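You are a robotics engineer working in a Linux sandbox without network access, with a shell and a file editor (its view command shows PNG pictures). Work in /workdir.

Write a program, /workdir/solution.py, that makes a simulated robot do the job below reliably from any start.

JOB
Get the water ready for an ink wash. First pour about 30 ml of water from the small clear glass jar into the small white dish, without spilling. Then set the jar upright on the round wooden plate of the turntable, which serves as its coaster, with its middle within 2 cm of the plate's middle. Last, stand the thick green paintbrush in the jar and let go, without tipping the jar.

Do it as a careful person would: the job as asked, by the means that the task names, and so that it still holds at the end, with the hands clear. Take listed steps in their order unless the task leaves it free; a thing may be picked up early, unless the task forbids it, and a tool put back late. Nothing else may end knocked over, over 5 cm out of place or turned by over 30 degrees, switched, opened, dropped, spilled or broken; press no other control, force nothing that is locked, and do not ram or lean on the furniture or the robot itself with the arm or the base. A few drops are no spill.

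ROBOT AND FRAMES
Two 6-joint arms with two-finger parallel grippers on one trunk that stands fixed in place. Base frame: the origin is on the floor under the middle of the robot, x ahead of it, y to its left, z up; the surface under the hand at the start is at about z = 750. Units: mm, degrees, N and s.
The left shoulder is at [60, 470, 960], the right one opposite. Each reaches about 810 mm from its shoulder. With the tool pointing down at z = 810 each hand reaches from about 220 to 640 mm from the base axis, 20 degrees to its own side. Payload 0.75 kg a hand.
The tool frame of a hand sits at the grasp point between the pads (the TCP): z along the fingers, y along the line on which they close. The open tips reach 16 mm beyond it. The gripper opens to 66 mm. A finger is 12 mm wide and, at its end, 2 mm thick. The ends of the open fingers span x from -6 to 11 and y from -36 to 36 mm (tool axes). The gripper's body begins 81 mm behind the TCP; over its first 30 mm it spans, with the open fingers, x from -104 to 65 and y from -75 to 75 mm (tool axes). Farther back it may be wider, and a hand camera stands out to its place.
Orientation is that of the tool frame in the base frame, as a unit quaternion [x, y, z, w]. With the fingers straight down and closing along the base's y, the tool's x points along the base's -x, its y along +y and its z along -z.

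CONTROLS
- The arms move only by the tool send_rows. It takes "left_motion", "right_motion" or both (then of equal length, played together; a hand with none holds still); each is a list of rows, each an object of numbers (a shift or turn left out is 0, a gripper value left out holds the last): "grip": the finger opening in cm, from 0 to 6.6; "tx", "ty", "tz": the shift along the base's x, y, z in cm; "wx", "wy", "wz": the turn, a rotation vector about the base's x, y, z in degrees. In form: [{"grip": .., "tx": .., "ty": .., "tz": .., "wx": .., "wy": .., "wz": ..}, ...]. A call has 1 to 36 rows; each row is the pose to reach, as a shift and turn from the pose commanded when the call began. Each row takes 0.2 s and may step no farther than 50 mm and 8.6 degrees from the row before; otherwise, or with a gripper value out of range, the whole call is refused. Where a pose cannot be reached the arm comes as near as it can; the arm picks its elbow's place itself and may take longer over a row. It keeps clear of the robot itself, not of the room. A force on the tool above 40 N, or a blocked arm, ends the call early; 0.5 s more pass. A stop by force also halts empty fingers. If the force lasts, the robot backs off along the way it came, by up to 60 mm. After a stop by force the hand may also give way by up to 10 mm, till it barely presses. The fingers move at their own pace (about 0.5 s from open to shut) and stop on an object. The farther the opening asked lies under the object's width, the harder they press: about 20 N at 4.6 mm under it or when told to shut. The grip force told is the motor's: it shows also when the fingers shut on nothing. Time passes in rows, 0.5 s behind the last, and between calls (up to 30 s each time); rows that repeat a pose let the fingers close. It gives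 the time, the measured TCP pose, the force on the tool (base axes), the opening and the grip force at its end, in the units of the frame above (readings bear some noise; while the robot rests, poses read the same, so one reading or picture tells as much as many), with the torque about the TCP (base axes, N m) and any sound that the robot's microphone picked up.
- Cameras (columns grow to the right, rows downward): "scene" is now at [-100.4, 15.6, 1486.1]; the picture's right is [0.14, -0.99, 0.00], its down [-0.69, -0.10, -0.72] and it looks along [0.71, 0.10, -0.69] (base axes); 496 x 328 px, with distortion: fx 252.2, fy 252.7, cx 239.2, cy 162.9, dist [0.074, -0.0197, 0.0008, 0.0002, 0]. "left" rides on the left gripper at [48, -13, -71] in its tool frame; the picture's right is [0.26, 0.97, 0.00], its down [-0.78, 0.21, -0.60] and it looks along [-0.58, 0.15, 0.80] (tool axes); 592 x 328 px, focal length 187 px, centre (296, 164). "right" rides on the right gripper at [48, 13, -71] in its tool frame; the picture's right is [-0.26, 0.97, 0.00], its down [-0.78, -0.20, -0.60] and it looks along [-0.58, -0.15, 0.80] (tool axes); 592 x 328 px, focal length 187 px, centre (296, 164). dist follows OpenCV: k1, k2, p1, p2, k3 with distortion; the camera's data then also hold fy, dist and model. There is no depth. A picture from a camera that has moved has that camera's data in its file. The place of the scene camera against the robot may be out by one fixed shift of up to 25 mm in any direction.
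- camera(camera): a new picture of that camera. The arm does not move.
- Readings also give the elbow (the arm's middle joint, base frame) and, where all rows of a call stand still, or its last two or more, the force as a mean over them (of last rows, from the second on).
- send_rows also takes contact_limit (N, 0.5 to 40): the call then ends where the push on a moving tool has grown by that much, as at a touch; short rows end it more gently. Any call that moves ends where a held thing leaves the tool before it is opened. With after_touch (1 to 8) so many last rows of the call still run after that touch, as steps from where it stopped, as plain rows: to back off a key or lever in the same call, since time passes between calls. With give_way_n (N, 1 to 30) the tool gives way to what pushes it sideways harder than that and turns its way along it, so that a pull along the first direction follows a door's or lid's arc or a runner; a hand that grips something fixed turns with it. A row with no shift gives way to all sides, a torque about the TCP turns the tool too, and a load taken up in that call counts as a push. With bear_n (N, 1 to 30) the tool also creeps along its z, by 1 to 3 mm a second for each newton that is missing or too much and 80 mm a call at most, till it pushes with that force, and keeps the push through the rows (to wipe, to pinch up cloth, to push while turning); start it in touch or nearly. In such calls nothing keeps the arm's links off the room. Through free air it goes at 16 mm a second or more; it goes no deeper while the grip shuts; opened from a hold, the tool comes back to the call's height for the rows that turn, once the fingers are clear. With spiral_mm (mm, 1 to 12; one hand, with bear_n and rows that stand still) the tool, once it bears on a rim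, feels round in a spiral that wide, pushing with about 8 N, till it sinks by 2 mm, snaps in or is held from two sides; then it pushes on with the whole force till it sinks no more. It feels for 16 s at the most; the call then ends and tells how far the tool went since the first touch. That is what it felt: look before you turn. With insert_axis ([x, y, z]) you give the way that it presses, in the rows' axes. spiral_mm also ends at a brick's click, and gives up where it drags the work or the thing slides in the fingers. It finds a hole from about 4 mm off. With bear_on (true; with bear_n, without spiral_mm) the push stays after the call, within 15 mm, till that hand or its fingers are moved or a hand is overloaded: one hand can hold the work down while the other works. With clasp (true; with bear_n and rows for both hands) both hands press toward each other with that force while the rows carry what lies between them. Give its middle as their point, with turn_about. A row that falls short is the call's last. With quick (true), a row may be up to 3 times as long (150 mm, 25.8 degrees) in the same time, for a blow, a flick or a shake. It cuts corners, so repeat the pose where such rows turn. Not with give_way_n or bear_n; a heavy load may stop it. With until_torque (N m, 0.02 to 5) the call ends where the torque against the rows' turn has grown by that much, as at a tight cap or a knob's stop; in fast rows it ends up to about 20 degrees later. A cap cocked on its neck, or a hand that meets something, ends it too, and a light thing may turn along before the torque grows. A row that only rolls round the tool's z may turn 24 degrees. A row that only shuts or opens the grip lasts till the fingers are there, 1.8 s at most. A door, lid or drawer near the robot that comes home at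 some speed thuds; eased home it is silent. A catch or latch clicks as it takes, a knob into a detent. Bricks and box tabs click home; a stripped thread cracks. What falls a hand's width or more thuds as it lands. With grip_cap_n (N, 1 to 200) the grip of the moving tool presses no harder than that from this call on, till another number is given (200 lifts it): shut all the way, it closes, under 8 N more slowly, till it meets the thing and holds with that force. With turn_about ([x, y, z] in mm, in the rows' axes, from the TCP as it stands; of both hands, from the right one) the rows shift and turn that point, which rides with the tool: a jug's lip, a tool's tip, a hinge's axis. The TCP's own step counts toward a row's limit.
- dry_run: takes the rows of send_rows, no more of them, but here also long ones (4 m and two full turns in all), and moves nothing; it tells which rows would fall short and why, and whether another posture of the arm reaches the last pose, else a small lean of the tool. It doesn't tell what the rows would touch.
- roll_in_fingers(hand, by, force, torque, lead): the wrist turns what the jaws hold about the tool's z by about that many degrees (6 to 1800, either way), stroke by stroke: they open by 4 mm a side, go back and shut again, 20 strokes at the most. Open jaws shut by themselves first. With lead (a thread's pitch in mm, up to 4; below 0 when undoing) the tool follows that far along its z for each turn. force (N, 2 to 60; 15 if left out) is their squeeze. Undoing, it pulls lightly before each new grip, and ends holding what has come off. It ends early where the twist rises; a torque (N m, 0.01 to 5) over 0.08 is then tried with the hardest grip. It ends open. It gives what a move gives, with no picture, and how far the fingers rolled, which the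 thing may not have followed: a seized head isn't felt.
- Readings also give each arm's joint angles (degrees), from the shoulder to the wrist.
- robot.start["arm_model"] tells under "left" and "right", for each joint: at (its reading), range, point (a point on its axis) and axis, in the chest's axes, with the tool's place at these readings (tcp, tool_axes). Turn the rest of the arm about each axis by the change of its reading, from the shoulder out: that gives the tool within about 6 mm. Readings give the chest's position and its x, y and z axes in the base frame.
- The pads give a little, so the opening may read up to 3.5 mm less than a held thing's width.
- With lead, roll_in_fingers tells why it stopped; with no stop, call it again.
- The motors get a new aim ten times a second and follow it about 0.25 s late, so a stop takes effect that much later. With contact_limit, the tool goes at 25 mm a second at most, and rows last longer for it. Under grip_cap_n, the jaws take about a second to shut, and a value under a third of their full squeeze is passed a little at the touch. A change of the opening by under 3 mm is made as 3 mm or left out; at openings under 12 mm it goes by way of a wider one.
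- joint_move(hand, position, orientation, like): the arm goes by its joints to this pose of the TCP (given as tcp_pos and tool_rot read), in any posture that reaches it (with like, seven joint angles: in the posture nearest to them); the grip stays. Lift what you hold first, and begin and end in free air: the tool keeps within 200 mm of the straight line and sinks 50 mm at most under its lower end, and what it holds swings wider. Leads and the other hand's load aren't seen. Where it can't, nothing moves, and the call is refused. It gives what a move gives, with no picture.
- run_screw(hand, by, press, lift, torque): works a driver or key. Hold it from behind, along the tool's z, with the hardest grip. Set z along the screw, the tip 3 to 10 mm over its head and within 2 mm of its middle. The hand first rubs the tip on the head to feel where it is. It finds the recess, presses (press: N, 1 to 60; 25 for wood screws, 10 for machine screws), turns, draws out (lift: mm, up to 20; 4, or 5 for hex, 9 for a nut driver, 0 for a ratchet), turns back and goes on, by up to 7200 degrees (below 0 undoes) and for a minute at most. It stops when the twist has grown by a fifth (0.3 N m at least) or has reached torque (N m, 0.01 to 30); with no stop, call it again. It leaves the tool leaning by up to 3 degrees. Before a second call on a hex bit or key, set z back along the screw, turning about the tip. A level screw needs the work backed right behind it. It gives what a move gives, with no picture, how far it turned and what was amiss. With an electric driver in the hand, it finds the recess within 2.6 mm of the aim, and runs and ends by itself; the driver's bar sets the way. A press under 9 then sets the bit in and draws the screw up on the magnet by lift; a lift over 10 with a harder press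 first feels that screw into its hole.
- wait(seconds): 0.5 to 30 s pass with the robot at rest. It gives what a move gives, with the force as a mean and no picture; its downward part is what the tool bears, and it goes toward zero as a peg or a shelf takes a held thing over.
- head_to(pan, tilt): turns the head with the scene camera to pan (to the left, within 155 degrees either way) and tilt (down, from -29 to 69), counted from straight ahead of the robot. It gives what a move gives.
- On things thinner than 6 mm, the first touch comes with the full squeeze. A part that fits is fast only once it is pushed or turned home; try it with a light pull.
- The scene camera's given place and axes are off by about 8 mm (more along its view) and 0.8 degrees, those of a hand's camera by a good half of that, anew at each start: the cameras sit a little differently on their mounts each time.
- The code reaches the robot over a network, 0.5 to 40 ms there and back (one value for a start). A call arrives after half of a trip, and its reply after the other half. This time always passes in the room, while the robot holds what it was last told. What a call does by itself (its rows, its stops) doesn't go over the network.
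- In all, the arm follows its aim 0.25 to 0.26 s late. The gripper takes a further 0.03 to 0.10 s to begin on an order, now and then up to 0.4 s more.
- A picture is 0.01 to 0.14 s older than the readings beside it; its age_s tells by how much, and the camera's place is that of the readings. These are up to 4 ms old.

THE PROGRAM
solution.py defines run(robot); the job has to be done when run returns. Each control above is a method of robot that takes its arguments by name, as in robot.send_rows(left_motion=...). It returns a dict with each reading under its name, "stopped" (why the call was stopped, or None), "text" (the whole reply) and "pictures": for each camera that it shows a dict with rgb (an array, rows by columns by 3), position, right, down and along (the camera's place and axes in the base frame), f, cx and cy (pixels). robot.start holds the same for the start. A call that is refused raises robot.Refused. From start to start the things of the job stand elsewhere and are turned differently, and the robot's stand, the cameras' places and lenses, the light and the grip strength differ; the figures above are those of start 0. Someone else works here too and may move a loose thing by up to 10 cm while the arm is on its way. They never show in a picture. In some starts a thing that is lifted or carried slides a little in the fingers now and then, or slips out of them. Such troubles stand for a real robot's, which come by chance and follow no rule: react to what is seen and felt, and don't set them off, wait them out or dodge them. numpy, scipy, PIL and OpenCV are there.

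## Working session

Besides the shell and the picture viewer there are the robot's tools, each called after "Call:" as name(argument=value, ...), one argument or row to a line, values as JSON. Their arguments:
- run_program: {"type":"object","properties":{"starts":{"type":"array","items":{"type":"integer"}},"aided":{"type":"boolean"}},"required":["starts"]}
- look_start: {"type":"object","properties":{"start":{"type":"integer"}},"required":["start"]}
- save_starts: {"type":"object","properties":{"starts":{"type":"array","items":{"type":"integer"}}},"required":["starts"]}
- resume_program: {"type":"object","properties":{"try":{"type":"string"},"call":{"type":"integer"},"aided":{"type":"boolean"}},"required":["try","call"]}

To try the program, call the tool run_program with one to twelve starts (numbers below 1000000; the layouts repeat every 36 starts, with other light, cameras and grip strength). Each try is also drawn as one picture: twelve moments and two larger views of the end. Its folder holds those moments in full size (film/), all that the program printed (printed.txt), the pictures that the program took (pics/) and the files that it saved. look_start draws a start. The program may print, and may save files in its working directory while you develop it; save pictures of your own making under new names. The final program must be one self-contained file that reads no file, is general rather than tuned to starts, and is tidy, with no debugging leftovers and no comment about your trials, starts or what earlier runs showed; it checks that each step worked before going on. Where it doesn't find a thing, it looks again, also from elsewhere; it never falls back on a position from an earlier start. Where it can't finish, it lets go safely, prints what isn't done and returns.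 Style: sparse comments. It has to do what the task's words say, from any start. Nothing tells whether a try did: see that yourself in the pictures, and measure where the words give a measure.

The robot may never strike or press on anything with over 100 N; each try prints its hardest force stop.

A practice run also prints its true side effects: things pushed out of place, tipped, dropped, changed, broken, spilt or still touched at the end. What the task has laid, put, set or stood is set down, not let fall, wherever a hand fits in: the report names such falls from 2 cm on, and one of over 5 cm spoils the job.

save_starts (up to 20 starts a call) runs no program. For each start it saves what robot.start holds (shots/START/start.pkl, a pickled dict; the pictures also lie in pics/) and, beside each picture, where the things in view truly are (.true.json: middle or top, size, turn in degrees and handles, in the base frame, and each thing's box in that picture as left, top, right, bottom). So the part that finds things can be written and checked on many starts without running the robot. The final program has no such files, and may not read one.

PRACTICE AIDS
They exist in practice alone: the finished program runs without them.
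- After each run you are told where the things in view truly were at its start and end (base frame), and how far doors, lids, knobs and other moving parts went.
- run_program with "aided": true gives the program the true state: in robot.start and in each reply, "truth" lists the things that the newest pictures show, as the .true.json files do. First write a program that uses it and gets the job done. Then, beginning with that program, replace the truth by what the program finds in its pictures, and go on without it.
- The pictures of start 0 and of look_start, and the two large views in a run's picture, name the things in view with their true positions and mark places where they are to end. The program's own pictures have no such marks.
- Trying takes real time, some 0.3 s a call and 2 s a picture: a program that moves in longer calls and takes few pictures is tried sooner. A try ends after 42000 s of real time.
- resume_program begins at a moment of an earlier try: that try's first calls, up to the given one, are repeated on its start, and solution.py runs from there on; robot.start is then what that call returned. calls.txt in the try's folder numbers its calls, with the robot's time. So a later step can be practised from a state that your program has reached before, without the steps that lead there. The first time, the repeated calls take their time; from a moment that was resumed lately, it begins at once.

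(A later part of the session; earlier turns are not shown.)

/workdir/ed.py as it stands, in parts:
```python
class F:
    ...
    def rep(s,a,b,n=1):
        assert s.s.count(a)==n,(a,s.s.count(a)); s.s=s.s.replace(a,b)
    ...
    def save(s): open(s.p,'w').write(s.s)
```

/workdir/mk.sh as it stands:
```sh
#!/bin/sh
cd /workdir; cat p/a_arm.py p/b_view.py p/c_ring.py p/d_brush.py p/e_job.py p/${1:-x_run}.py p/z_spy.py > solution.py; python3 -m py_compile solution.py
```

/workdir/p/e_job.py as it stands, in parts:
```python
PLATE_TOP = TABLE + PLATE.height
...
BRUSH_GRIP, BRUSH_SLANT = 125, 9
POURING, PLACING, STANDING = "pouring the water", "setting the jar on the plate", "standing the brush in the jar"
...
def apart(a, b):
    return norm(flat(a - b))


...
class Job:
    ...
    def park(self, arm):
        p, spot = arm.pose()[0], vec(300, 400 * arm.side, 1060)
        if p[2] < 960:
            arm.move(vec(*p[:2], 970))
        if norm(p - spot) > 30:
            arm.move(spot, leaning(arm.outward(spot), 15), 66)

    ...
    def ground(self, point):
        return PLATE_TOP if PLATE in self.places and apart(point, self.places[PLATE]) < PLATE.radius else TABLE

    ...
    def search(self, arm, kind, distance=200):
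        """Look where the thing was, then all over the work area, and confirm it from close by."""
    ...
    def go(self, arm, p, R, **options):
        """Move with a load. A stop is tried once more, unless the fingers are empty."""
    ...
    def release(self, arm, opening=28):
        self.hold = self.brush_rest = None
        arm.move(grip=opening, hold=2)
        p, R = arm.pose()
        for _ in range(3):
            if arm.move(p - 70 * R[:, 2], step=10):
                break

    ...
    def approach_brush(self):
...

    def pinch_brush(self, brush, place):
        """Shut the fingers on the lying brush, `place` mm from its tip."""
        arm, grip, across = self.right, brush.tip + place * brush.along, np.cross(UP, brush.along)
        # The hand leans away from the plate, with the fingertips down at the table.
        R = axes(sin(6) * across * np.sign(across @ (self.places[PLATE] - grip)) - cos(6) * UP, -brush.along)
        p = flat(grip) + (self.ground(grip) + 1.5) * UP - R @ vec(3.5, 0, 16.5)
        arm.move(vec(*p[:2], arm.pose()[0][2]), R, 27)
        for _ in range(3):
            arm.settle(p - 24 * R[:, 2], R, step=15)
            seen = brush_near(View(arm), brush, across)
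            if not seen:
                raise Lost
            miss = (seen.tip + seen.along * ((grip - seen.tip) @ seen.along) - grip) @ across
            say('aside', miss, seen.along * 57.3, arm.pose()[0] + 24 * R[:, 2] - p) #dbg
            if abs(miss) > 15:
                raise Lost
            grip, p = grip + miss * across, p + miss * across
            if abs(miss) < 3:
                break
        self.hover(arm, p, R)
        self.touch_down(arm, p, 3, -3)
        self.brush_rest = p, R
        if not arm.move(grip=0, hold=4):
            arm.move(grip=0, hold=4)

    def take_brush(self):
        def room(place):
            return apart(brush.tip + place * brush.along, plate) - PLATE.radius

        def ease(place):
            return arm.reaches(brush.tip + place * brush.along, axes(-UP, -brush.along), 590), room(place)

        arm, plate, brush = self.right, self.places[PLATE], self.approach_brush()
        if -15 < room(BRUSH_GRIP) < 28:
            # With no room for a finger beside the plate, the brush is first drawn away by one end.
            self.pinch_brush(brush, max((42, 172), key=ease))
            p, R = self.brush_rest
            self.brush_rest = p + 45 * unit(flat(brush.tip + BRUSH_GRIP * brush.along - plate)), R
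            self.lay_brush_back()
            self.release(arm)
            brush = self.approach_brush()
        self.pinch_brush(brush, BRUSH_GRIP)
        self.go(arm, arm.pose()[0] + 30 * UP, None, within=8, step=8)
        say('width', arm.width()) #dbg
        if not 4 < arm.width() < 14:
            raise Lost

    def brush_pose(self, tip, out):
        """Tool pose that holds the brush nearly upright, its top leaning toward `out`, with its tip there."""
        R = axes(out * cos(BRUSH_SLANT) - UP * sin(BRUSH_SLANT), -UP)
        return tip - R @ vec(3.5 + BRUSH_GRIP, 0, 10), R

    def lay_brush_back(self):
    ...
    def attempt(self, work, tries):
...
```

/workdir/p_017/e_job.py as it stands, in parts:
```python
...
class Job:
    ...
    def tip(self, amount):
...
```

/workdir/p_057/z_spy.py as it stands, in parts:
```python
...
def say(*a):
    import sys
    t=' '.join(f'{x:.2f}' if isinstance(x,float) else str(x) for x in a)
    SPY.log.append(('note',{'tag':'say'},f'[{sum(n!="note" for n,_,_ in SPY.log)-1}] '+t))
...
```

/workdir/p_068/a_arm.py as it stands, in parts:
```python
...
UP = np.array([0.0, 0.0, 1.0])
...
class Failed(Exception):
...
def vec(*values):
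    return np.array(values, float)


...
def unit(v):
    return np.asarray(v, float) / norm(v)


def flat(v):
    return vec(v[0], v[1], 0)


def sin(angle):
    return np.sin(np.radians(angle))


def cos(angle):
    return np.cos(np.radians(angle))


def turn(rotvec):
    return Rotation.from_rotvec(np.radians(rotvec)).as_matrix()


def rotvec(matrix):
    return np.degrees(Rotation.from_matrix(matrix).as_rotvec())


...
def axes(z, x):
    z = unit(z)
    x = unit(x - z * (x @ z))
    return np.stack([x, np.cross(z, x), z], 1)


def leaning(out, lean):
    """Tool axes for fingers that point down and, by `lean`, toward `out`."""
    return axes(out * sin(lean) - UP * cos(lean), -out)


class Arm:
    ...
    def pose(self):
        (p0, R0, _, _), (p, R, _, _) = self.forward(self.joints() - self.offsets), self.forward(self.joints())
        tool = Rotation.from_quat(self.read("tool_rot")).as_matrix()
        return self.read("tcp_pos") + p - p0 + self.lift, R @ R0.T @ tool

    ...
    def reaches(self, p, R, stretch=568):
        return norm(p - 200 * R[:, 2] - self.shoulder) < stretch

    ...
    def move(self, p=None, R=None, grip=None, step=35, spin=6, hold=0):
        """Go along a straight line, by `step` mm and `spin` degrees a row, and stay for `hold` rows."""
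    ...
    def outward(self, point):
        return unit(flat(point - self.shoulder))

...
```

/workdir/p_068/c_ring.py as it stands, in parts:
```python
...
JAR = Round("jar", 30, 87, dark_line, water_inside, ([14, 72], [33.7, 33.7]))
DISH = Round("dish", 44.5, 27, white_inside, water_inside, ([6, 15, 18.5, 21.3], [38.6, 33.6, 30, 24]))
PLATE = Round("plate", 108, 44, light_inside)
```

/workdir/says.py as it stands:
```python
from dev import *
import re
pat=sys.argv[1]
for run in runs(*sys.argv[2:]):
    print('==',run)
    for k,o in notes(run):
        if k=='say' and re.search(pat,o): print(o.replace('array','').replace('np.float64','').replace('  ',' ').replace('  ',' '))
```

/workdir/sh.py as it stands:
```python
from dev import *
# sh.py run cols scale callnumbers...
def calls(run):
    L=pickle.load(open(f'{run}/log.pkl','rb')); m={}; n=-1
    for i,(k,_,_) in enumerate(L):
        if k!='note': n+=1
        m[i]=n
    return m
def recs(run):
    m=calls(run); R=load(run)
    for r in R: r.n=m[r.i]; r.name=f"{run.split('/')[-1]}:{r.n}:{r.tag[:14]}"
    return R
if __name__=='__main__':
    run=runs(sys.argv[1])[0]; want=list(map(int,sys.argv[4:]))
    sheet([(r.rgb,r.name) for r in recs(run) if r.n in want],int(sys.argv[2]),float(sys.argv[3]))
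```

View /workdir/v/a.png

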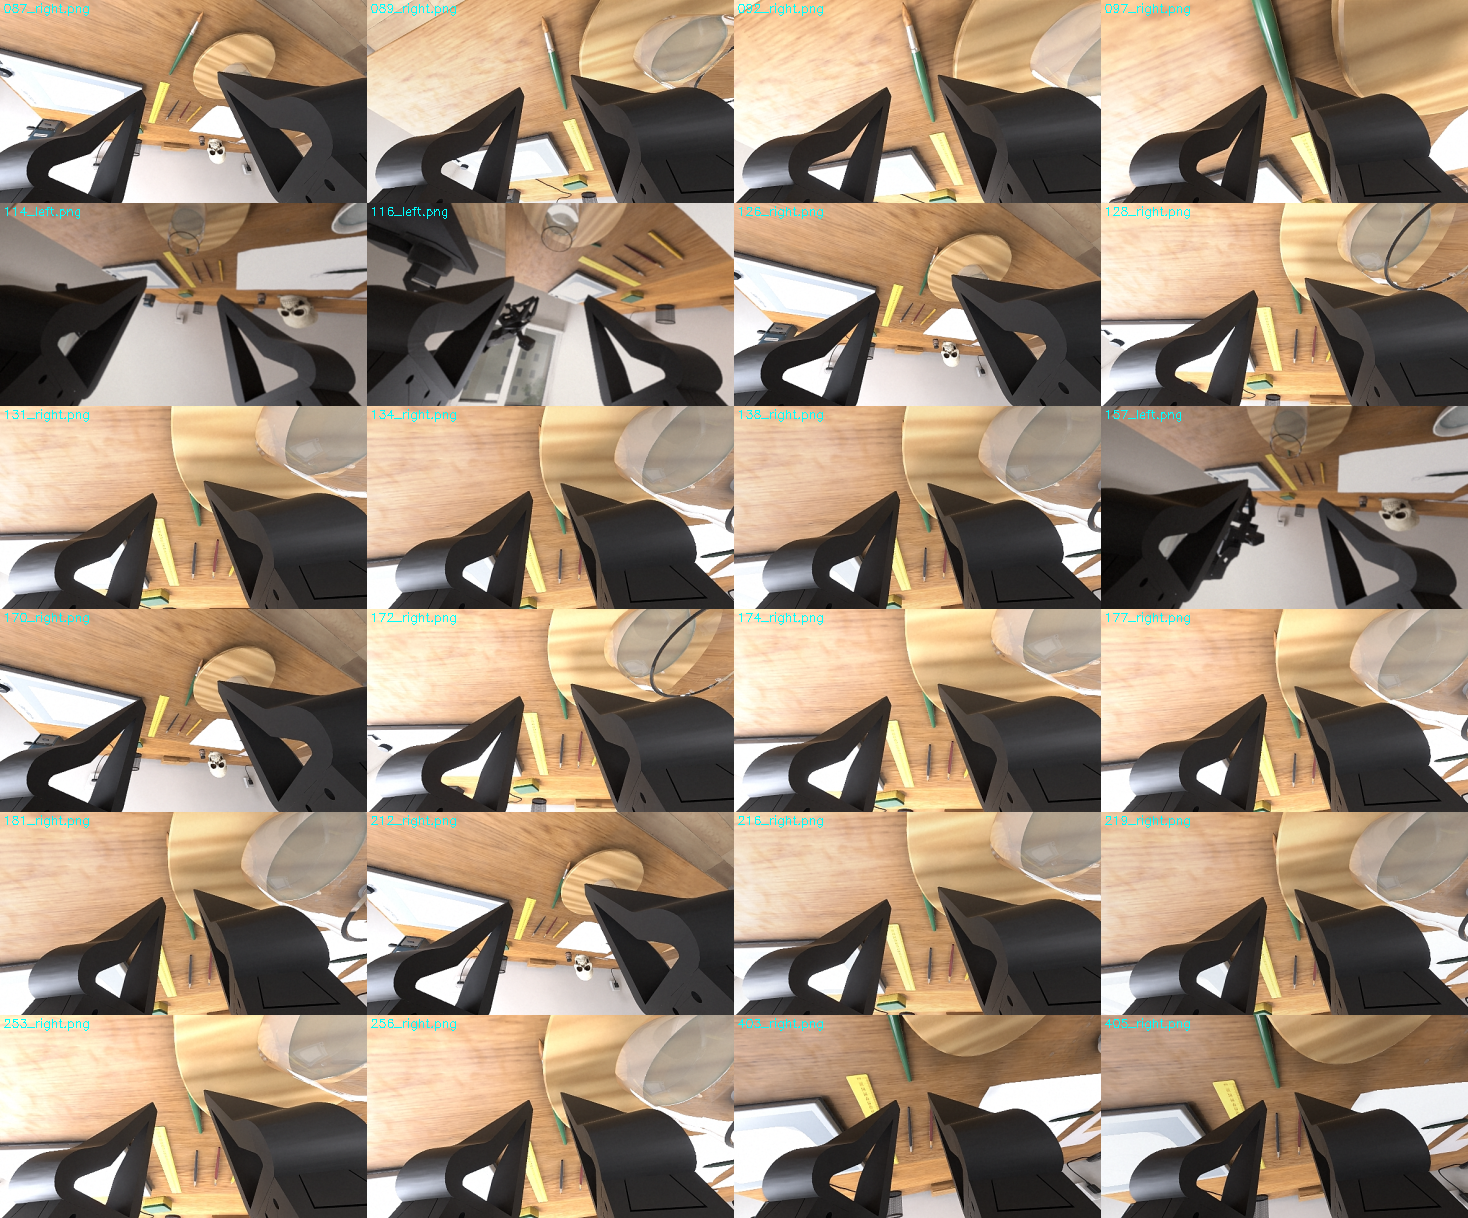

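```bash
cd /workdir && cat p/d_brush.py; cat > solution.py <<'EOF'
def run(robot):
    print([x for x in robot.start["text"].split("\n") if not x.startswith(("left","chest","head"))])
    r = robot.camera(camera="right")
    r = robot.camera(camera="scene")
    t = r.get("truth")
    if isinstance(t, dict): t = t.get("things", t)
    print([x for x in t or [] if "brush" in x["name"] or "turntable" in x["name"]])
EOF
```

```text
# The brush, measured from the tip of its bristles.
FERRULE_END = 53
Brush = namedtuple("Brush", "tip along")


def is_green(view, points):
    red, green, blue = np.moveaxis(view.rgb + 8, 2, 0)
    return sample(np.minimum(green / red - 1.12, green / blue - 1.05) * view.free, view.pixels(points)) > 0


def green_bars(view, origin, u, v):
    """The slim green patches, laid on a plane through `origin`: their middle, direction and spread along it."""
    plane = origin + u[:, None] + v
    count, labels = cv2.connectedComponents(np.uint8(is_green(view, plane)))
    for label in range(1, count):
        spot = plane[labels == label]
        if len(spot) > 150:
            middle = spot.mean(0)
            along, across = np.linalg.svd(spot - middle, full_matrices=False)[2][:2]
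            if np.std(spot @ across) < 7:
                yield middle, along, (spot - middle) @ along


def stands_out(view, line, across):
    """How much a slim thing along these points differs from the ground on both sides."""
    strip = line + vec(-11, 11, -3, -1.5, 0, 1.5, 3)[:, None, None] * across
    beside, on = np.split(sample(view.blue, view.pixels(strip)), [2])
    contrast = np.maximum(on.max(0) - beside.max(0), beside.min(0) - on.min(0))
    return np.mean(np.clip(contrast, 0, 0.4) * view.shows(strip).all(0))


def lying_brush(view, near, within):
    """The brush that lies on the level plane through `near`, or None. Its ferrule goes on where the green ends."""
    steps, beyond = np.arange(-within, within, 1.0)[:, None], np.arange(4, 46.0)[:, None]
    for middle, along, spread in green_bars(view, near, steps * vec(1, 0, 0), steps * vec(0, 1, 0)):
        ends = [middle + end * along for end in np.percentile(spread, (0.3, 99.7))]
        if 105 < norm(ends[1] - ends[0]) < 165 and view.shows(ends + np.outer((-4, 4), along)).all():
            first, last = (stands_out(view, end + way * beyond * along, np.cross(UP, along))
                           for end, way in zip(ends, (-1, 1)))
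            if abs(first - last) > 0.12:
                end, along = (ends[0], along) if first > last else (ends[1], -along)
                return Brush(end - FERRULE_END * along, along)
    return None


def brush_near(view, expected, sideways):
    """The brush near where it is expected, taken to be off only lengthwise and `sideways`, or None."""
    found = []
    steps = np.outer(np.arange(-70, 71), sideways), np.outer(np.arange(-110, 111), expected.along)
    for middle, along, spread in green_bars(view, expected.tip + 105 * expected.along, *steps):
        way = np.sign(along @ expected.along)
        first, last = np.percentile(way * spread, (0.5, 99.5))
        if last - first > 30 and way * along @ expected.along > cos(35):
            found.append(Brush(middle + (first - FERRULE_END) * way * along, way * along))
    return min(found, key=lambda brush: brush.tip @ expected.along, default=None)


def brush_stands(view, rim):
    """Whether a green handle rises out of the jar's mouth, leaning on its rim."""
    spokes, steps = circles(np.zeros(3), UP, 1, 90), np.arange(10, 80, 4)[:, None, None]
    handles = (rim + 22 * spokes + steps * (cos(lean) * UP + sin(lean) * spokes) for lean in range(10, 40, 3))
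    return any(is_green(view, handle).mean(0).max() > 0.7 for handle in handles)
```

Call:
resume_program(
  try="068_start396",
  call=104,
  aided=true,
)

```text
start 396: the program ran to its end; ended at 160 s after 2 calls; force stops 0; side effects: none; picture: runs/073_start396/film.png
truly, at the start (base frame, mm): water jar middle [446.0, 110.0, 794.0], turned -104.0 degrees; mixing dish middle [560.0, 257.0, 765.0], turned -75.0 degrees; turntable top [470.0, -50.0, 795.0], turned -90.0 degrees; ink brush middle [470.0, -200.0, 756.0], turned -90.0 degrees; turntable plate middle [470.0, -50.0, 788.0], turned to -0.0 degrees (shut 0.0, open 360.0)
truly, at the end (base frame, mm): water jar middle [460.0, -52.0, 839.0], turned -119.0 degrees; mixing dish middle [560.0, 257.0, 765.0], turned -76.0 degrees; ink brush middle [531.0, -140.0, 756.0], turned -84.0 degrees; turntable plate middle [470.0, -50.0, 788.0], turned to 0.9 degrees (shut 0.0, open 360.0); ruler middle [760.0, -205.0, 751.0], turned 2.0 degrees
truly, parts that move: turntable plate turns from 0 (shut) to 360 (open) degrees: -0 at the start, -0 to 1.1 on the way, 0.9 at the end
['time: 160.5', 'right_tcp_pos: [397.4, -245.5, 994.6]', 'right_tool_rot: [-0.28, 0.95, 0.05, 0.129]', 'right_contact_force: [2.6, 0.7, -7.8]', 'right_ft_torque: [0.26, -0.25, -0.01]', 'right_gripper_width: 66.0', 'right_grasp_force: 0.1', 'right_joint angles: [33.0, 0.1, 0.0, 104.0, 1.5, 60.2, -0.4]', 'right_elbow: [110.2, -437.0, 1260.0]', "right joints allow a turn about the tool's z of: [170.0, -170.0]"]
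[{'name': 'ink brush', 'centre': [531.0, -140.0, 756.0], 'size': [15.0, 15.0, 190.0], 'yaw': -84.0, 'tilt': 92, 'foot_top_z': [744.0, 769.0]}, {'name': 'turntable plate', 'centre': [470.0, -50.0, 788.0], 'handles': [[364.0, -52.0, 788.0]], 'moves': 'turns', 'axis': [0.0, 0.0, 1.0], 'pivot': [470.0, -50.0, 750.0], 'now': 0.9, 'shut_open': [0.0, 360.0]}]
```

```bash
cd /workdir && cat > e5.py <<'EOF'
from ed import F
f=F('p/e_job.py')
f.rep('''    def pinch_brush(self, brush, place):
        """Shut the fingers on the lying brush, `place` mm from its tip."""
        arm, grip, across = self.right, brush.tip + place * brush.along, np.cross(UP, brush.along)
        # The hand leans away from the plate, with the fingertips down at the table.
        R = axes(sin(6) * across * np.sign(across @ (self.places[PLATE] - grip)) - cos(6) * UP, -brush.along)
        p = flat(grip) + (self.ground(grip) + 1.5) * UP - R @ vec(3.5, 0, 16.5)
        arm.move''','''    def brush_pinch_pose(self, brush, place, most):
        """The hand leans away from the plate's middle and, for reach, by up to `most` along the brush."""
        arm, grip, across = self.right, brush.tip + place * brush.along, np.cross(UP, brush.along)
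        upright = axes(sin(6) * across * np.sign(across @ (self.places[PLATE] - grip)) - cos(6) * UP, -brush.along)
        for lean in range(0, most + 1, 5):
            R = turn(-lean * np.sign(brush.along @ arm.outward(grip)) * across) @ upright
            p = grip - 5.5 * UP - R @ vec(3.5, 0, 16.5)
            if arm.reaches(p, R):
                break
        return p, R

    def pinch_brush(self, brush, place, lean=0):
        """Shut the fingers on the lying brush, `place` mm from its tip."""
        arm, grip, across = self.right, brush.tip + place * brush.along, np.cross(UP, brush.along)
        p, R = self.brush_pinch_pose(brush, place, lean)
        arm.move''')
a=f.s.index('    def take_brush(self):'); b=f.s.index('        self.pinch_brush(brush, BRUSH_GRIP)\n')
f.s=f.s[:a]+'''    def room_at(self, point):
        """How far this point of the lying brush is from what stands in the fingers' way: the plate, or the jar."""
        return apart(point, self.places[PLATE]) - (PLATE.radius if point[2] < PLATE_TOP else 46)

    def draw_brush(self, brush):
        """Draw the brush, by its freest part, to where there is room and reach to take it."""
        arm, grip = self.right, brush.tip + BRUSH_GRIP * brush.along
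        places = [place for place in range(40, 173, 12) if arm.reaches(*self.brush_pinch_pose(brush, place, 30), 590)]
        place = max(places, key=lambda place: self.room_at(brush.tip + place * brush.along), default=None)
        if not place or self.room_at(brush.tip + place * brush.along) < 5:
            raise Failed("the brush is out of reach")
        goal = grip - arm.outward(grip) * max(0, apart(grip, arm.shoulder) - 550)
        goal += unit(flat(goal - self.places[PLATE])) * max(0, 42 - self.room_at(goal))
        say('draw', place, goal - grip, self.room_at(grip), self.room_at(brush.tip + place * brush.along)) #dbg
        self.pinch_brush(brush, place, 30)
        p, R = self.brush_rest
        self.brush_rest = p + goal - grip, R
        self.lay_brush_back()
        self.release(arm)

    def take_brush(self):
        arm = self.right
        for _ in range(3):
            brush = self.approach_brush()
            grip = brush.tip + BRUSH_GRIP * brush.along
            if self.room_at(grip) > 28 and apart(grip, arm.shoulder) < 595:
                break
            self.draw_brush(brush)
        else:
            raise Lost
'''+f.s[b:]
f.save()
EOF
cat ed.py; PYTHONPATH=. python3 e5.py; cat mk.sh p/x_resume.py; grep -n "def place_brush" -A22 p/e_job.py
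```

```text
class F:
    def __init__(s,p): s.p=p; s.s=open(p).read()
    def rep(s,a,b,n=1):
        assert s.s.count(a)==n,(a,s.s.count(a)); s.s=s.s.replace(a,b)
    def between(s,a,b,new):
        i=s.s.index(a); j=s.s.index(b,i); s.s=s.s[:i]+new+s.s[j:]
    def save(s): open(s.p,'w').write(s.s)
#!/bin/sh
cd /workdir; cat p/a_arm.py p/b_view.py p/c_ring.py p/d_brush.py p/e_job.py p/${1:-x_run}.py p/z_spy.py > solution.py; python3 -m py_compile solution.py
MODEL0={'arm_model': {'left': {'at': [50.01, 7.53, 0.0, 69.55, 0.0, 103.58, 49.87], 'range': [[-175.0, 175.0], [-104.0, 70.0], [0.0, 0.0], [2.0, 178.0], [-175.0, 175.0], [-105.0, 126.0], [-175.0, 175.0]], 'point': [[60.0, 470.0, -48.0], [60.0, 470.0, 0.0], [60.0, 470.0, 0.0], [123.2, 394.7, 289.6], [248.5, 245.3, 334.4], [311.1, 170.6, 356.7], [310.3, 171.6, 252.0]], 'axis': [[0.0, 0.0, -1.0], [0.7662, 0.6426, 0.0], [0.0, 0.0, 0.0], [0.7662, 0.6426, 0.0], [-0.6263, 0.7468, -0.2237], [0.7662, 0.6426, 0.0], [0.0074, -0.0088, 0.9999]], 'slides': [False, False, False, False, False, False, False], 'tcp': [309.7, 172.4, 157.0], 'tool_axes': [[-1.0, 0.0017, 0.0066], [0.0018, 1.0, 0.0087], [-0.0066, 0.0088, -0.9999]]}, 'right': {'at': [53.07, 22.17, 0.0, 66.32, -0.09, 92.23, 52.96], 'range': [[-175.0, 175.0], [-104.0, 70.0], [0.0, 0.0], [2.0, 178.0], [-175.0, 175.0], [-105.0, 126.0], [-175.0, 175.0]], 'point': [[60.0, -470.0, -48.1], [60.0, -470.0, 0.0], [60.0, -470.0, 0.0], [161.2, -335.4, 255.3], [281.3, -175.6, 260.6], [341.4, -95.7, 263.2], [340.7, -96.8, 158.5]], 'axis': [[0.0, 0.0, 1.0], [-0.7994, 0.6008, 0.0], [0.0, 0.0, 0.0], [-0.7994, 0.6008, 0.0], [0.6006, 0.7991, 0.0263], [-0.7993, 0.6009, -0.0015], [-0.0064, -0.011, -0.9999]], 'slides': [False, False, False, False, False, False, False], 'tcp': [340.2, -97.9, 63.5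], 'tool_axes': [[-1.0, -0.001, 0.0056], [-0.0011, 0.9999, -0.011], [-0.0056, -0.011, -0.9999]]}}, 'chest position': [-0.0, 0.1, 960.2]}

def run(robot):
    job = Job(robot); job.done.add(POURING); job.places[DISH]=vec(*robot.truth.get('mixing dish',{}).get('centre',[500,300,765]))
    job.right.move(grip=30,hold=2)
    job.attempt(job.work, 5)
711:    def place_brush(self):
712-        if self.brush_lifted and self.brush_in_jar():
713-            return
714-        arm, jar = self.right, self.places[JAR]
715-        # Turned aside from the forearm's line, where the wrist would lock.
716-        out = turn(35 * UP) @ arm.outward(jar)
717-        along = UP * cos(BRUSH_SLANT) + out * sin(BRUSH_SLANT)
718-        self.take_brush()
719-        self.brush_lifted = True
720-        p, R = arm.pose()
721-        if R[:, 0] @ out > 0:
722-            # Taken the other way round, it is first turned back above the jar's height.
723-            self.go(arm, vec(*p[:2], jar[2] + 40), None, within=10, step=16)
724-            self.go(arm, arm.pose()[0], leaning(arm.outward(p), 0), within=10)
725-        self.go(arm, *self.brush_pose(vec(*arm.pose()[0][:2], jar[2] + 35), out), within=10, step=16, spin=5)
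726-        self.go(arm, *self.brush_pose(jar + 35 * along, out), within=4, step=16, spin=4)
727-        for _ in range(4):
728-            brush = self.hanging_brush(along)
729-            miss = 15 * brush.along - brush.tip
730-            say('hang', brush.tip, brush.along * 57.3, 'miss', miss, [SPY.truth.get('ink brush', {}).get(k) for k in ('centre', 'tilt', 'foot_top_z')], SPY.truth.get('water jar', {}).get('centre'), jar) #dbg
731-            if brush.along[2] < cos(25):
732-                raise Lost
733-            above = arm.pose()[0] + miss
```

```bash
cd /workdir && cat > p/x_drop.py <<'EOF'


def run(robot):
    job = Job(robot); job.done.add(POURING); arm = job.right
    job.search(job.left, PLATE, 300); job.search(job.left, DISH)
    job.attempt(job.place_jar, 5); job.done.add(PLACING)
    rng = np.random.default_rng(int(abs(robot.start['left_tcp_pos'][0]) * 10))
    def tell(tag):
        robot.camera(camera='scene'); T = SPY.truth; b = T['ink brush']; pl = vec(*T['turntable']['top'])
        print(tag, SPY.n, 'brush', (vec(*b['centre']) - flat(pl)).round(), 'yaw', b['yaw'], 'tilt', b['tilt'], 'tt', pl[:2], T.get('turntable plate', {}).get('now'), 'jar', (vec(*T['water jar']['centre']) - pl)[:2])
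        return b
    def drop():
        job.take_brush()
        jar = job.places[JAR]; out = turn(35 * UP) @ arm.outward(jar); u = rng.uniform(0.1, 1)
        p, R = arm.pose()
        if R[:, 0] @ out > 0:
            job.go(arm, vec(*p[:2], jar[2] + 40), None, within=10, step=16)
            job.go(arm, arm.pose()[0], leaning(arm.outward(p), 0), within=10)
        # keep the drops on the usual way from the brush's first place to the jar
        q, S = job.brush_pose(vec(*arm.pose()[0][:2], jar[2] + 35), out)
        job.go(arm, q, S, within=10, step=16, spin=5)
        start = vec(jar[0] + 30, jar[1] - 150, jar[2] + 35)
        job.go(arm, *job.brush_pose(start, out), within=10, step=16, spin=5)
        if u < 0.3:
            p0, R0 = job.brush_pose(start, out); R1 = axes(-UP, vec(-1, 0, 0)); k = rng.uniform(0.2, 0.8)
            job.go(arm, p0 + k * (vec(*start[:2], 790) - p0), turn(k * rotvec(R1 @ R0.T)) @ R0, within=10, step=16, spin=5)
        else:
            job.go(arm, *job.brush_pose(start + (u - 0.3) / 0.7 * 0.8 * (jar + 35 * UP - start), out), within=10, step=16, spin=5)
        arm.move(grip=22, hold=5); job.brush_rest = None; job.park(arm)
        return tell(f'drop u={u:.2f}')
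    try:
        for i in range(4):
            b = job.attempt(drop, 4)
            if b['centre'][2] > 830 or b['centre'][2] < 700: break
        job.brush_lifted = True
        job.attempt(job.work, 4)
    except Failed as e:
        print('FAILED', e)
    job.attempt(job.withdraw, 3); tell('end')
EOF
./mk.sh x_drop
```

```text
(no output)
```

Call:
run_program(
  starts=[0,1,3,5,10,18],
  aided=true,
)

```text
start 0: the program ran to its end; ended at 151 s after 106 calls; force stops 0; side effects: none; picture: runs/074_start0/film.png
truly, at the start (base frame, mm): water jar middle [446.0, 110.0, 794.0], turned -104.0 degrees; mixing dish middle [560.0, 257.0, 765.0], turned -76.0 degrees; turntable top [470.0, -50.0, 795.0], turned -90.0 degrees; ink brush middle [470.0, -200.0, 756.0], turned -90.0 degrees; turntable plate middle [470.0, -50.0, 788.0], turned to -0.0 degrees (shut 0.0, open 360.0)
truly, at the end (base frame, mm): water jar middle [462.0, -50.0, 839.0], turned -114.0 degrees; mixing dish middle [560.0, 257.0, 765.0], turned -76.0 degrees; turntable top [470.0, -50.0, 795.0], turned -88.0 degrees; ink brush middle [636.0, -89.0, 756.0], turned 4.0 degrees
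truly, parts that move: turntable plate turns from 0 (shut) to 360 (open) degrees: -0 at the start, -0 to 2.1 on the way, 2.1 at the end
drop u=0.95 82 brush [166. -39. 756.] yaw 4.0 tilt 92 tt [470. -50.] 2.1 jar [-8.  0.]
FAILED the brush is out of reach
end 106 brush [166. -39. 756.] yaw 4.0 tilt 92 tt [470. -50.] 2.1 jar [-8.  0.]

start 1: the program ran to its end; ended at 213 s after 169 calls; force stops 0; side effects: water jar tipped; spilled 142 ml or g; something was spilt; picture: runs/074_start1/film.png
truly, at the start (base frame, mm): water jar middle [373.0, 127.0, 794.0], turned 153.0 degrees; mixing dish middle [558.0, 302.0, 765.0], turned -18.0 degrees; turntable top [470.0, -100.0, 795.0], turned -90.0 degrees; ink brush middle [470.0, -250.0, 756.0], turned -90.0 degrees; turntable plate middle [470.0, -100.0, 788.0], turned to -0.0 degrees (shut 0.0, open 360.0)
truly, at the end (base frame, mm): water jar middle [400.0, -145.0, 830.0], turned -128.0 degrees; mixing dish middle [558.0, 302.0, 765.0], turned -18.0 degrees; turntable top [470.0, -100.0, 795.0], turned 92.0 degrees; ink brush middle [403.0, -206.0, 756.0], turned -110.0 degrees
truly, parts that move: turntable plate turns from 0 (shut) to 360 (open) degrees: -0 at the start, -178.3 to 1.1 on the way, -178.3 at the end
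   TXT 109 ['heard: thud']
drop u=0.72 111 brush [ 62.  10. 801.] yaw -12.0 tilt 92 tt [ 470. -100.] -0.6 jar [2. 2.]
recover 140 ['take_brush', 'draw_brush', 'pinch_brush']
recover 150 ['take_brush', 'draw_brush', 'pinch_brush']
FAILED the brush is not to be seen
end 169 brush [ -67. -106.  756.] yaw -110.0 tilt 92 tt [ 470. -100.] -178.3 jar [-70. -45.]

start 3: the program ran to its end; ended at 135 s after 92 calls; force stops 0; side effects: brush green was dropped, not set down; picture: runs/074_start3/film.png
truly, at the start (base frame, mm): water jar middle [337.0, 164.0, 794.0], turned 26.0 degrees; mixing dish middle [511.0, 272.0, 765.0], turned -147.0 degrees; turntable top [420.0, -50.0, 795.0], turned -90.0 degrees; ink brush middle [420.0, -200.0, 756.0], turned -90.0 degrees; turntable plate middle [420.0, -50.0, 788.0], turned to -0.0 degrees (shut 0.0, open 360.0)
truly, at the end (base frame, mm): water jar middle [420.0, -53.0, 839.0], turned 18.0 degrees; mixing dish middle [511.0, 272.0, 765.0], turned -147.0 degrees; turntable top [420.0, -50.0, 795.0], turned -85.0 degrees; ink brush middle [599.0, -122.0, 756.0], turned -161.0 degrees
truly, parts that move: turntable plate turns from 0 (shut) to 360 (open) degrees: -0 at the start, -0 to 5.1 on the way, 5.1 at the end
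   TXT 80 ['heard: thud']
drop u=0.84 82 brush [179. -72. 756.] yaw -161.0 tilt 92 tt [420. -50.] 5.1 jar [ 0. -3.]
FAILED the brush is out of reach
end 92 brush [179. -72. 756.] yaw -161.0 tilt 92 tt [420. -50.] 5.1 jar [ 0. -3.]

start 5: the program ran to its end; ended at 245 s after 172 calls; force stops 0; side effects: none; picture: runs/074_start5/film.png
truly, at the start (base frame, mm): water jar middle [629.0, 137.0, 794.0], turned 9.0 degrees; mixing dish middle [528.0, 305.0, 765.0], turned 106.0 degrees; turntable top [520.0, -100.0, 795.0], turned -90.0 degrees; ink brush middle [520.0, -250.0, 756.0], turned -90.0 degrees; turntable plate middle [520.0, -100.0, 788.0], turned to -0.0 degrees (shut 0.0, open 360.0)
truly, at the end (base frame, mm): water jar middle [526.0, -101.0, 839.0], turned -15.0 degrees; mixing dish middle [528.0, 305.0, 765.0], turned 106.0 degrees; turntable top [520.0, -100.0, 795.0], turned -103.0 degrees; ink brush middle [533.0, -84.0, 880.0], turned -100.0 degrees
truly, parts that move: turntable plate turns from 0 (shut) to 360 (open) degrees: -0 at the start, -12.8 to 0.2 on the way, -12.8 at the end
recover 43 ['put_on_plate', 'carry']
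   TXT 163 ['heard: thud']
drop u=0.95 165 brush [ 13.  16. 880.] yaw -100.0 tilt 31 tt [ 520. -100.] -12.8 jar [ 6. -1.]
end 172 brush [ 13.  16. 880.] yaw -100.0 tilt 31 tt [ 520. -100.] -12.8 jar [ 6. -1.]

start 10: the program ran to its end; ended at 279 s after 202 calls; force stops 0; side effects: none; picture: runs/074_start10/film.png
truly, at the start (base frame, mm): water jar middle [492.0, 65.0, 794.0], turned 95.0 degrees; mixing dish middle [506.0, 271.0, 765.0], turned -126.0 degrees; turntable top [470.0, -150.0, 795.0], turned -90.0 degrees; ink brush middle [470.0, -300.0, 756.0], turned -90.0 degrees; turntable plate middle [470.0, -150.0, 788.0], turned to -0.0 degrees (shut 0.0, open 360.0)
truly, at the end (base frame, mm): water jar middle [466.0, -150.0, 839.0], turned 88.0 degrees; mixing dish middle [506.0, 271.0, 765.0], turned -126.0 degrees; ink brush middle [640.0, -229.0, 756.0], turned 2.0 degrees; turntable plate middle [470.0, -150.0, 788.0], turned to 7.5 degrees (shut 0.0, open 360.0)
truly, parts that move: turntable plate turns from 0 (shut) to 360 (open) degrees: -0 at the start, -4.9 to 7.7 on the way, 7.5 at the end
   TXT 176 ['heard: thud']
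drop u=0.47 178 brush [170. -79. 756.] yaw 2.0 tilt 92 tt [ 470. -150.] 7.5 jar [-4.  0.]
FAILED the brush is out of reach
end 202 brush [170. -79. 756.] yaw 2.0 tilt 92 tt [ 470. -150.] 7.5 jar [-4.  0.]

start 18: the program ran to its end; ended at 217 s after 162 calls; force stops 0; side effects: none; picture: runs/074_start18/film.png
truly, at the start (base frame, mm): water jar middle [519.0, 156.0, 794.0], turned -64.0 degrees; mixing dish middle [534.0, 320.0, 765.0], turned 173.0 degrees; turntable top [520.0, -50.0, 795.0], turned -90.0 degrees; ink brush middle [520.0, -200.0, 756.0], turned -90.0 degrees; turntable plate middle [520.0, -50.0, 788.0], turned to -0.0 degrees (shut 0.0, open 360.0)
truly, at the end (base frame, mm): water jar middle [520.0, -49.0, 839.0], turned -78.0 degrees; mixing dish middle [534.0, 320.0, 765.0], turned 173.0 degrees; ink brush middle [564.0, -66.0, 801.0], turned 162.0 degrees
truly, parts that move: turntable plate turns from 0 (shut) to 360 (open) degrees: -0 at the start, -6.7 to -0 on the way, -6.4 at the end
drop u=0.13 115 brush [  -6. -148.  756.] yaw 97.0 tilt 92 tt [520. -50.] -6.7 jar [0. 1.]
   TXT 142 ['heard: thud']
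drop u=0.42 144 brush [ 44. -16. 801.] yaw 162.0 tilt 92 tt [520. -50.] -6.4 jar [0. 1.]
FAILED the brush is not to be seen
end 162 brush [ 44. -16. 801.] yaw 162.0 tilt 92 tt [520. -50.] -6.4 jar [0. 1.]
```

```bash
cd /workdir; md5sum solution.py final_068.py final_057.py; python3 says.py '.' 074_start1 | awk -F'[][]' '$2>=111' | cut -c1-170 | head -40; python3 - <<'EOF'
from sh import *
for r in recs('runs/074_start1'):
    if r.n>=111 and r.cam!='scene':
        print(r.n,r.cam,r.tag[:26],r.st['right_tcp_pos'],'jar',r.T['water jar']['centre'],r.T['water jar']['tilt'],'plate',r.T.get('turntable plate',{}).get('now'))
EOF
```

```text
ee19de17984de50dcd1c9e9486da2ec6  solution.py
de9450df0c6ff95be358d108cf067b60  final_068.py
b43be64d6b39f0a166c380ccd7524ce7  final_057.py
[113] brush None [532.0, -90.0, 801.0]
[115] brush None [532.0, -90.0, 801.0]
[117] brush None [532.0, -90.0, 801.0]
[119] brush None [532.0, -90.0, 801.0]
[121] brush None [532.0, -90.0, 801.0]
[123] brush None [532.0, -90.0, 801.0]
[125] brush None [532.0, -90.0, 801.0]
[127] brush (([550.4, -79.2, 757. ]), ([ 9.5, 56.5, 0. ])) [532.0, -90.0, 801.0]
[129] brush (([535.4, -90.7, 801. ]), ([ 9.6, 56.5, 0. ])) [532.0, -90.0, 801.0]
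[131] brush (([535.5, -90.3, 801. ]), ([ 9.7, 56.5, 0. ])) [532.0, -90.0, 801.0]
[133] brush (([535.1, -89.7, 801. ]), ([ 8.6, 56.6, 0. ])) [532.0, -89.0, 801.0]
[133] draw 148 [ -29.7 -120.3 0. ] 32.44 48.85
[136] aside -3.81 [ 9.4 56.5 0. ] [ 0.9 5.7 19.6]
[138] aside -9.42 [16. 55. 0.] [ 2.4 3.8 19. ]
[140] RECOVER [' File "solution.py", line 1131, in pinch_brush', ' raise Lost'] ['attempt', 'drop', 'take_brush', 'draw_brush', 'pinch_brush']
[143] brush (([ 554. , -109.2, 757. ]), ([46.9, 33. , 0. ])) [521.0, -138.0, 801.0]
[145] brush None [528.0, -125.0, 801.0]
[147] brush None [530.0, -118.0, 801.0]
[147] draw 172 [ -19.5 -131.3 0. ] -1.65 40.81
[150] RECOVER [' File "solution.py", line 1131, in pinch_brush', ' raise Lost'] ['attempt', 'drop', 'take_brush', 'draw_brush', 'pinch_brush']
[153] brush None [403.0, -206.0, 756.0]
[155] brush None [403.0, -206.0, 756.0]
[157] brush None [403.0, -206.0, 756.0]
[159] brush None [403.0, -206.0, 756.0]
[161] brush None [403.0, -206.0, 756.0]
[163] brush None [403.0, -206.0, 756.0]
[165] brush None [403.0, -206.0, 756.0]
[167] brush None [403.0, -206.0, 756.0]
[115] down [1.6 1.4 5.3] 7.72
[115] put [[474.0, -146.0, 839.0], 0]
[123] offset [7.8 8. 0. ] [ 3. 3. 51.]
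[125] water 38.74 0.85 [-0.4 1.4 -0. ]
[127] water 38.49 0.78 [-0.8 1.3 -0. ]
[129] water 39.69 0.67 [-0.4 0.4 -0. ]
[131] in 0.76 0 [-0.1 -2.4 1.9] [-0.7 -0.5 0. ] -0.92 [ 0. -0.2 -0. 3.1 -0.4 -6.8]
[133] held 0.33 [ -6.3 -26.6 -13.3] axis [-20.8 17.3 -50.5] tilt 3.85 w 4.30 wet 0.64 41.39 true [[477.0, -143.0, 840.0], 2]
[136] held 0.26 [ -5.4 -26.1 -14.3] axis [-22.3 17.7 -49.7] tilt 3.33 w 4.30 wet 0.66 37.82 true [[475.0, -144.0, 852.0], 3]
[137] leg [ 460.9 -145. 794. ] 12.00 [-0.5 -1.3 -0.3]
[138] held 0.28 [ -6.2 -25.8 -14.9] axis [-19.7 17.7 -50.8] tilt 2.60 w 4.30 wet 0.66 44.44 true [[460.0, -152.0, 846.0], 1]
[138] plate 0.40 [11.4 3.3 0.4] [-1.5 -2.3 41.2]
113 right see_brush<search_brush [390.7, -290.7, 981.1] jar [472.0, -98.0, 839.0] 0 plate -0.6
115 right see_brush<search_brush [295.1, -299.5, 997.5] jar [472.0, -98.0, 839.0] 0 plate -0.6
117 right see_brush<search_brush [465.8, -308.8, 980.8] jar [472.0, -98.0, 839.0] 0 plate -0.6
119 right see_brush<search_brush [381.6, -384.5, 999.5] jar [472.0, -98.0, 839.0] 0 plate -0.6
121 right see_brush<search_brush [274.6, -395.7, 992.2] jar [472.0, -98.0, 839.0] 0 plate -0.6
123 right see_brush<search_brush [265.9, -174.8, 981.4] jar [472.0, -98.0, 839.0] 0 plate -0.6
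125 right see_brush<search_brush [358.2, -12.8, 985.5] jar [472.0, -98.0, 839.0] 0 plate -0.6
127 right see_brush<search_brush [504.5, -165.3, 990.8] jar [472.0, -98.0, 839.0] 0 plate -0.6
129 right see_brush<approach_brush [532.1, -128.8, 901.0] jar [472.0, -98.0, 839.0] 0 plate -0.6
131 right see_brush<approach_brush [526.6, -130.9, 941.0] jar [472.0, -98.0, 839.0] 0 plate -0.6
133 right see_brush<approach_brush [526.1, -121.2, 888.6] jar [472.0, -98.0, 839.0] 0 plate 0.3
136 right pinch_brush<draw_brush [541.3, -48.9, 858.2] jar [472.0, -97.0, 839.0] 1 plate -0.2
138 right pinch_brush<draw_brush [546.5, -51.4, 857.6] jar [475.0, -100.0, 841.0] 4 plate -7.3
140 right pinch_brush<draw_brush [562.2, -59.9, 855.3] jar [484.0, -111.0, 845.0] 15 plate -35.0
143 right see_brush<search_brush [387.1, -284.3, 1007.5] jar [468.0, -123.0, 839.0] 0 plate -46.4
145 right see_brush<approach_brush [515.3, -135.3, 899.9] jar [474.0, -122.0, 840.0] 1 plate -32.8
147 right see_brush<approach_brush [542.9, -120.1, 894.4] jar [492.0, -113.0, 847.0] 22 plate -26.5
150 right pinch_brush<draw_brush [601.4, -78.6, 790.8] jar [400.0, -145.0, 830.0] 90 plate -178.3
153 right see_brush<search_brush [389.4, -285.7, 1007.2] jar [400.0, -145.0, 830.0] 90 plate -178.3
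155 right see_brush<search_brush [295.7, -301.1, 992.3] jar [400.0, -145.0, 830.0] 90 plate -178.3
157 right see_brush<search_brush [464.1, -308.7, 981.3] jar [400.0, -145.0, 830.0] 90 plate -178.3
159 right see_brush<search_brush [383.6, -386.4, 999.2] jar [400.0, -145.0, 830.0] 90 plate -178.3
161 right see_brush<search_brush [276.0, -396.2, 991.5] jar [400.0, -145.0, 830.0] 90 plate -178.3
163 right see_brush<search_brush [265.7, -172.9, 982.2] jar [400.0, -145.0, 830.0] 90 plate -178.3
165 right see_brush<search_brush [357.4, -14.2, 983.8] jar [400.0, -145.0, 830.0] 90 plate -178.3
167 right see_brush<search_brush [505.3, -165.5, 992.2] jar [400.0, -145.0, 830.0] 90 plate -178.3
```

```bash
cd /workdir && rm -f v/a.png; python3 sh.py 074_start18 4 0.62 146 148 150 152 154 156 158 160
```

```text
(no output)
```

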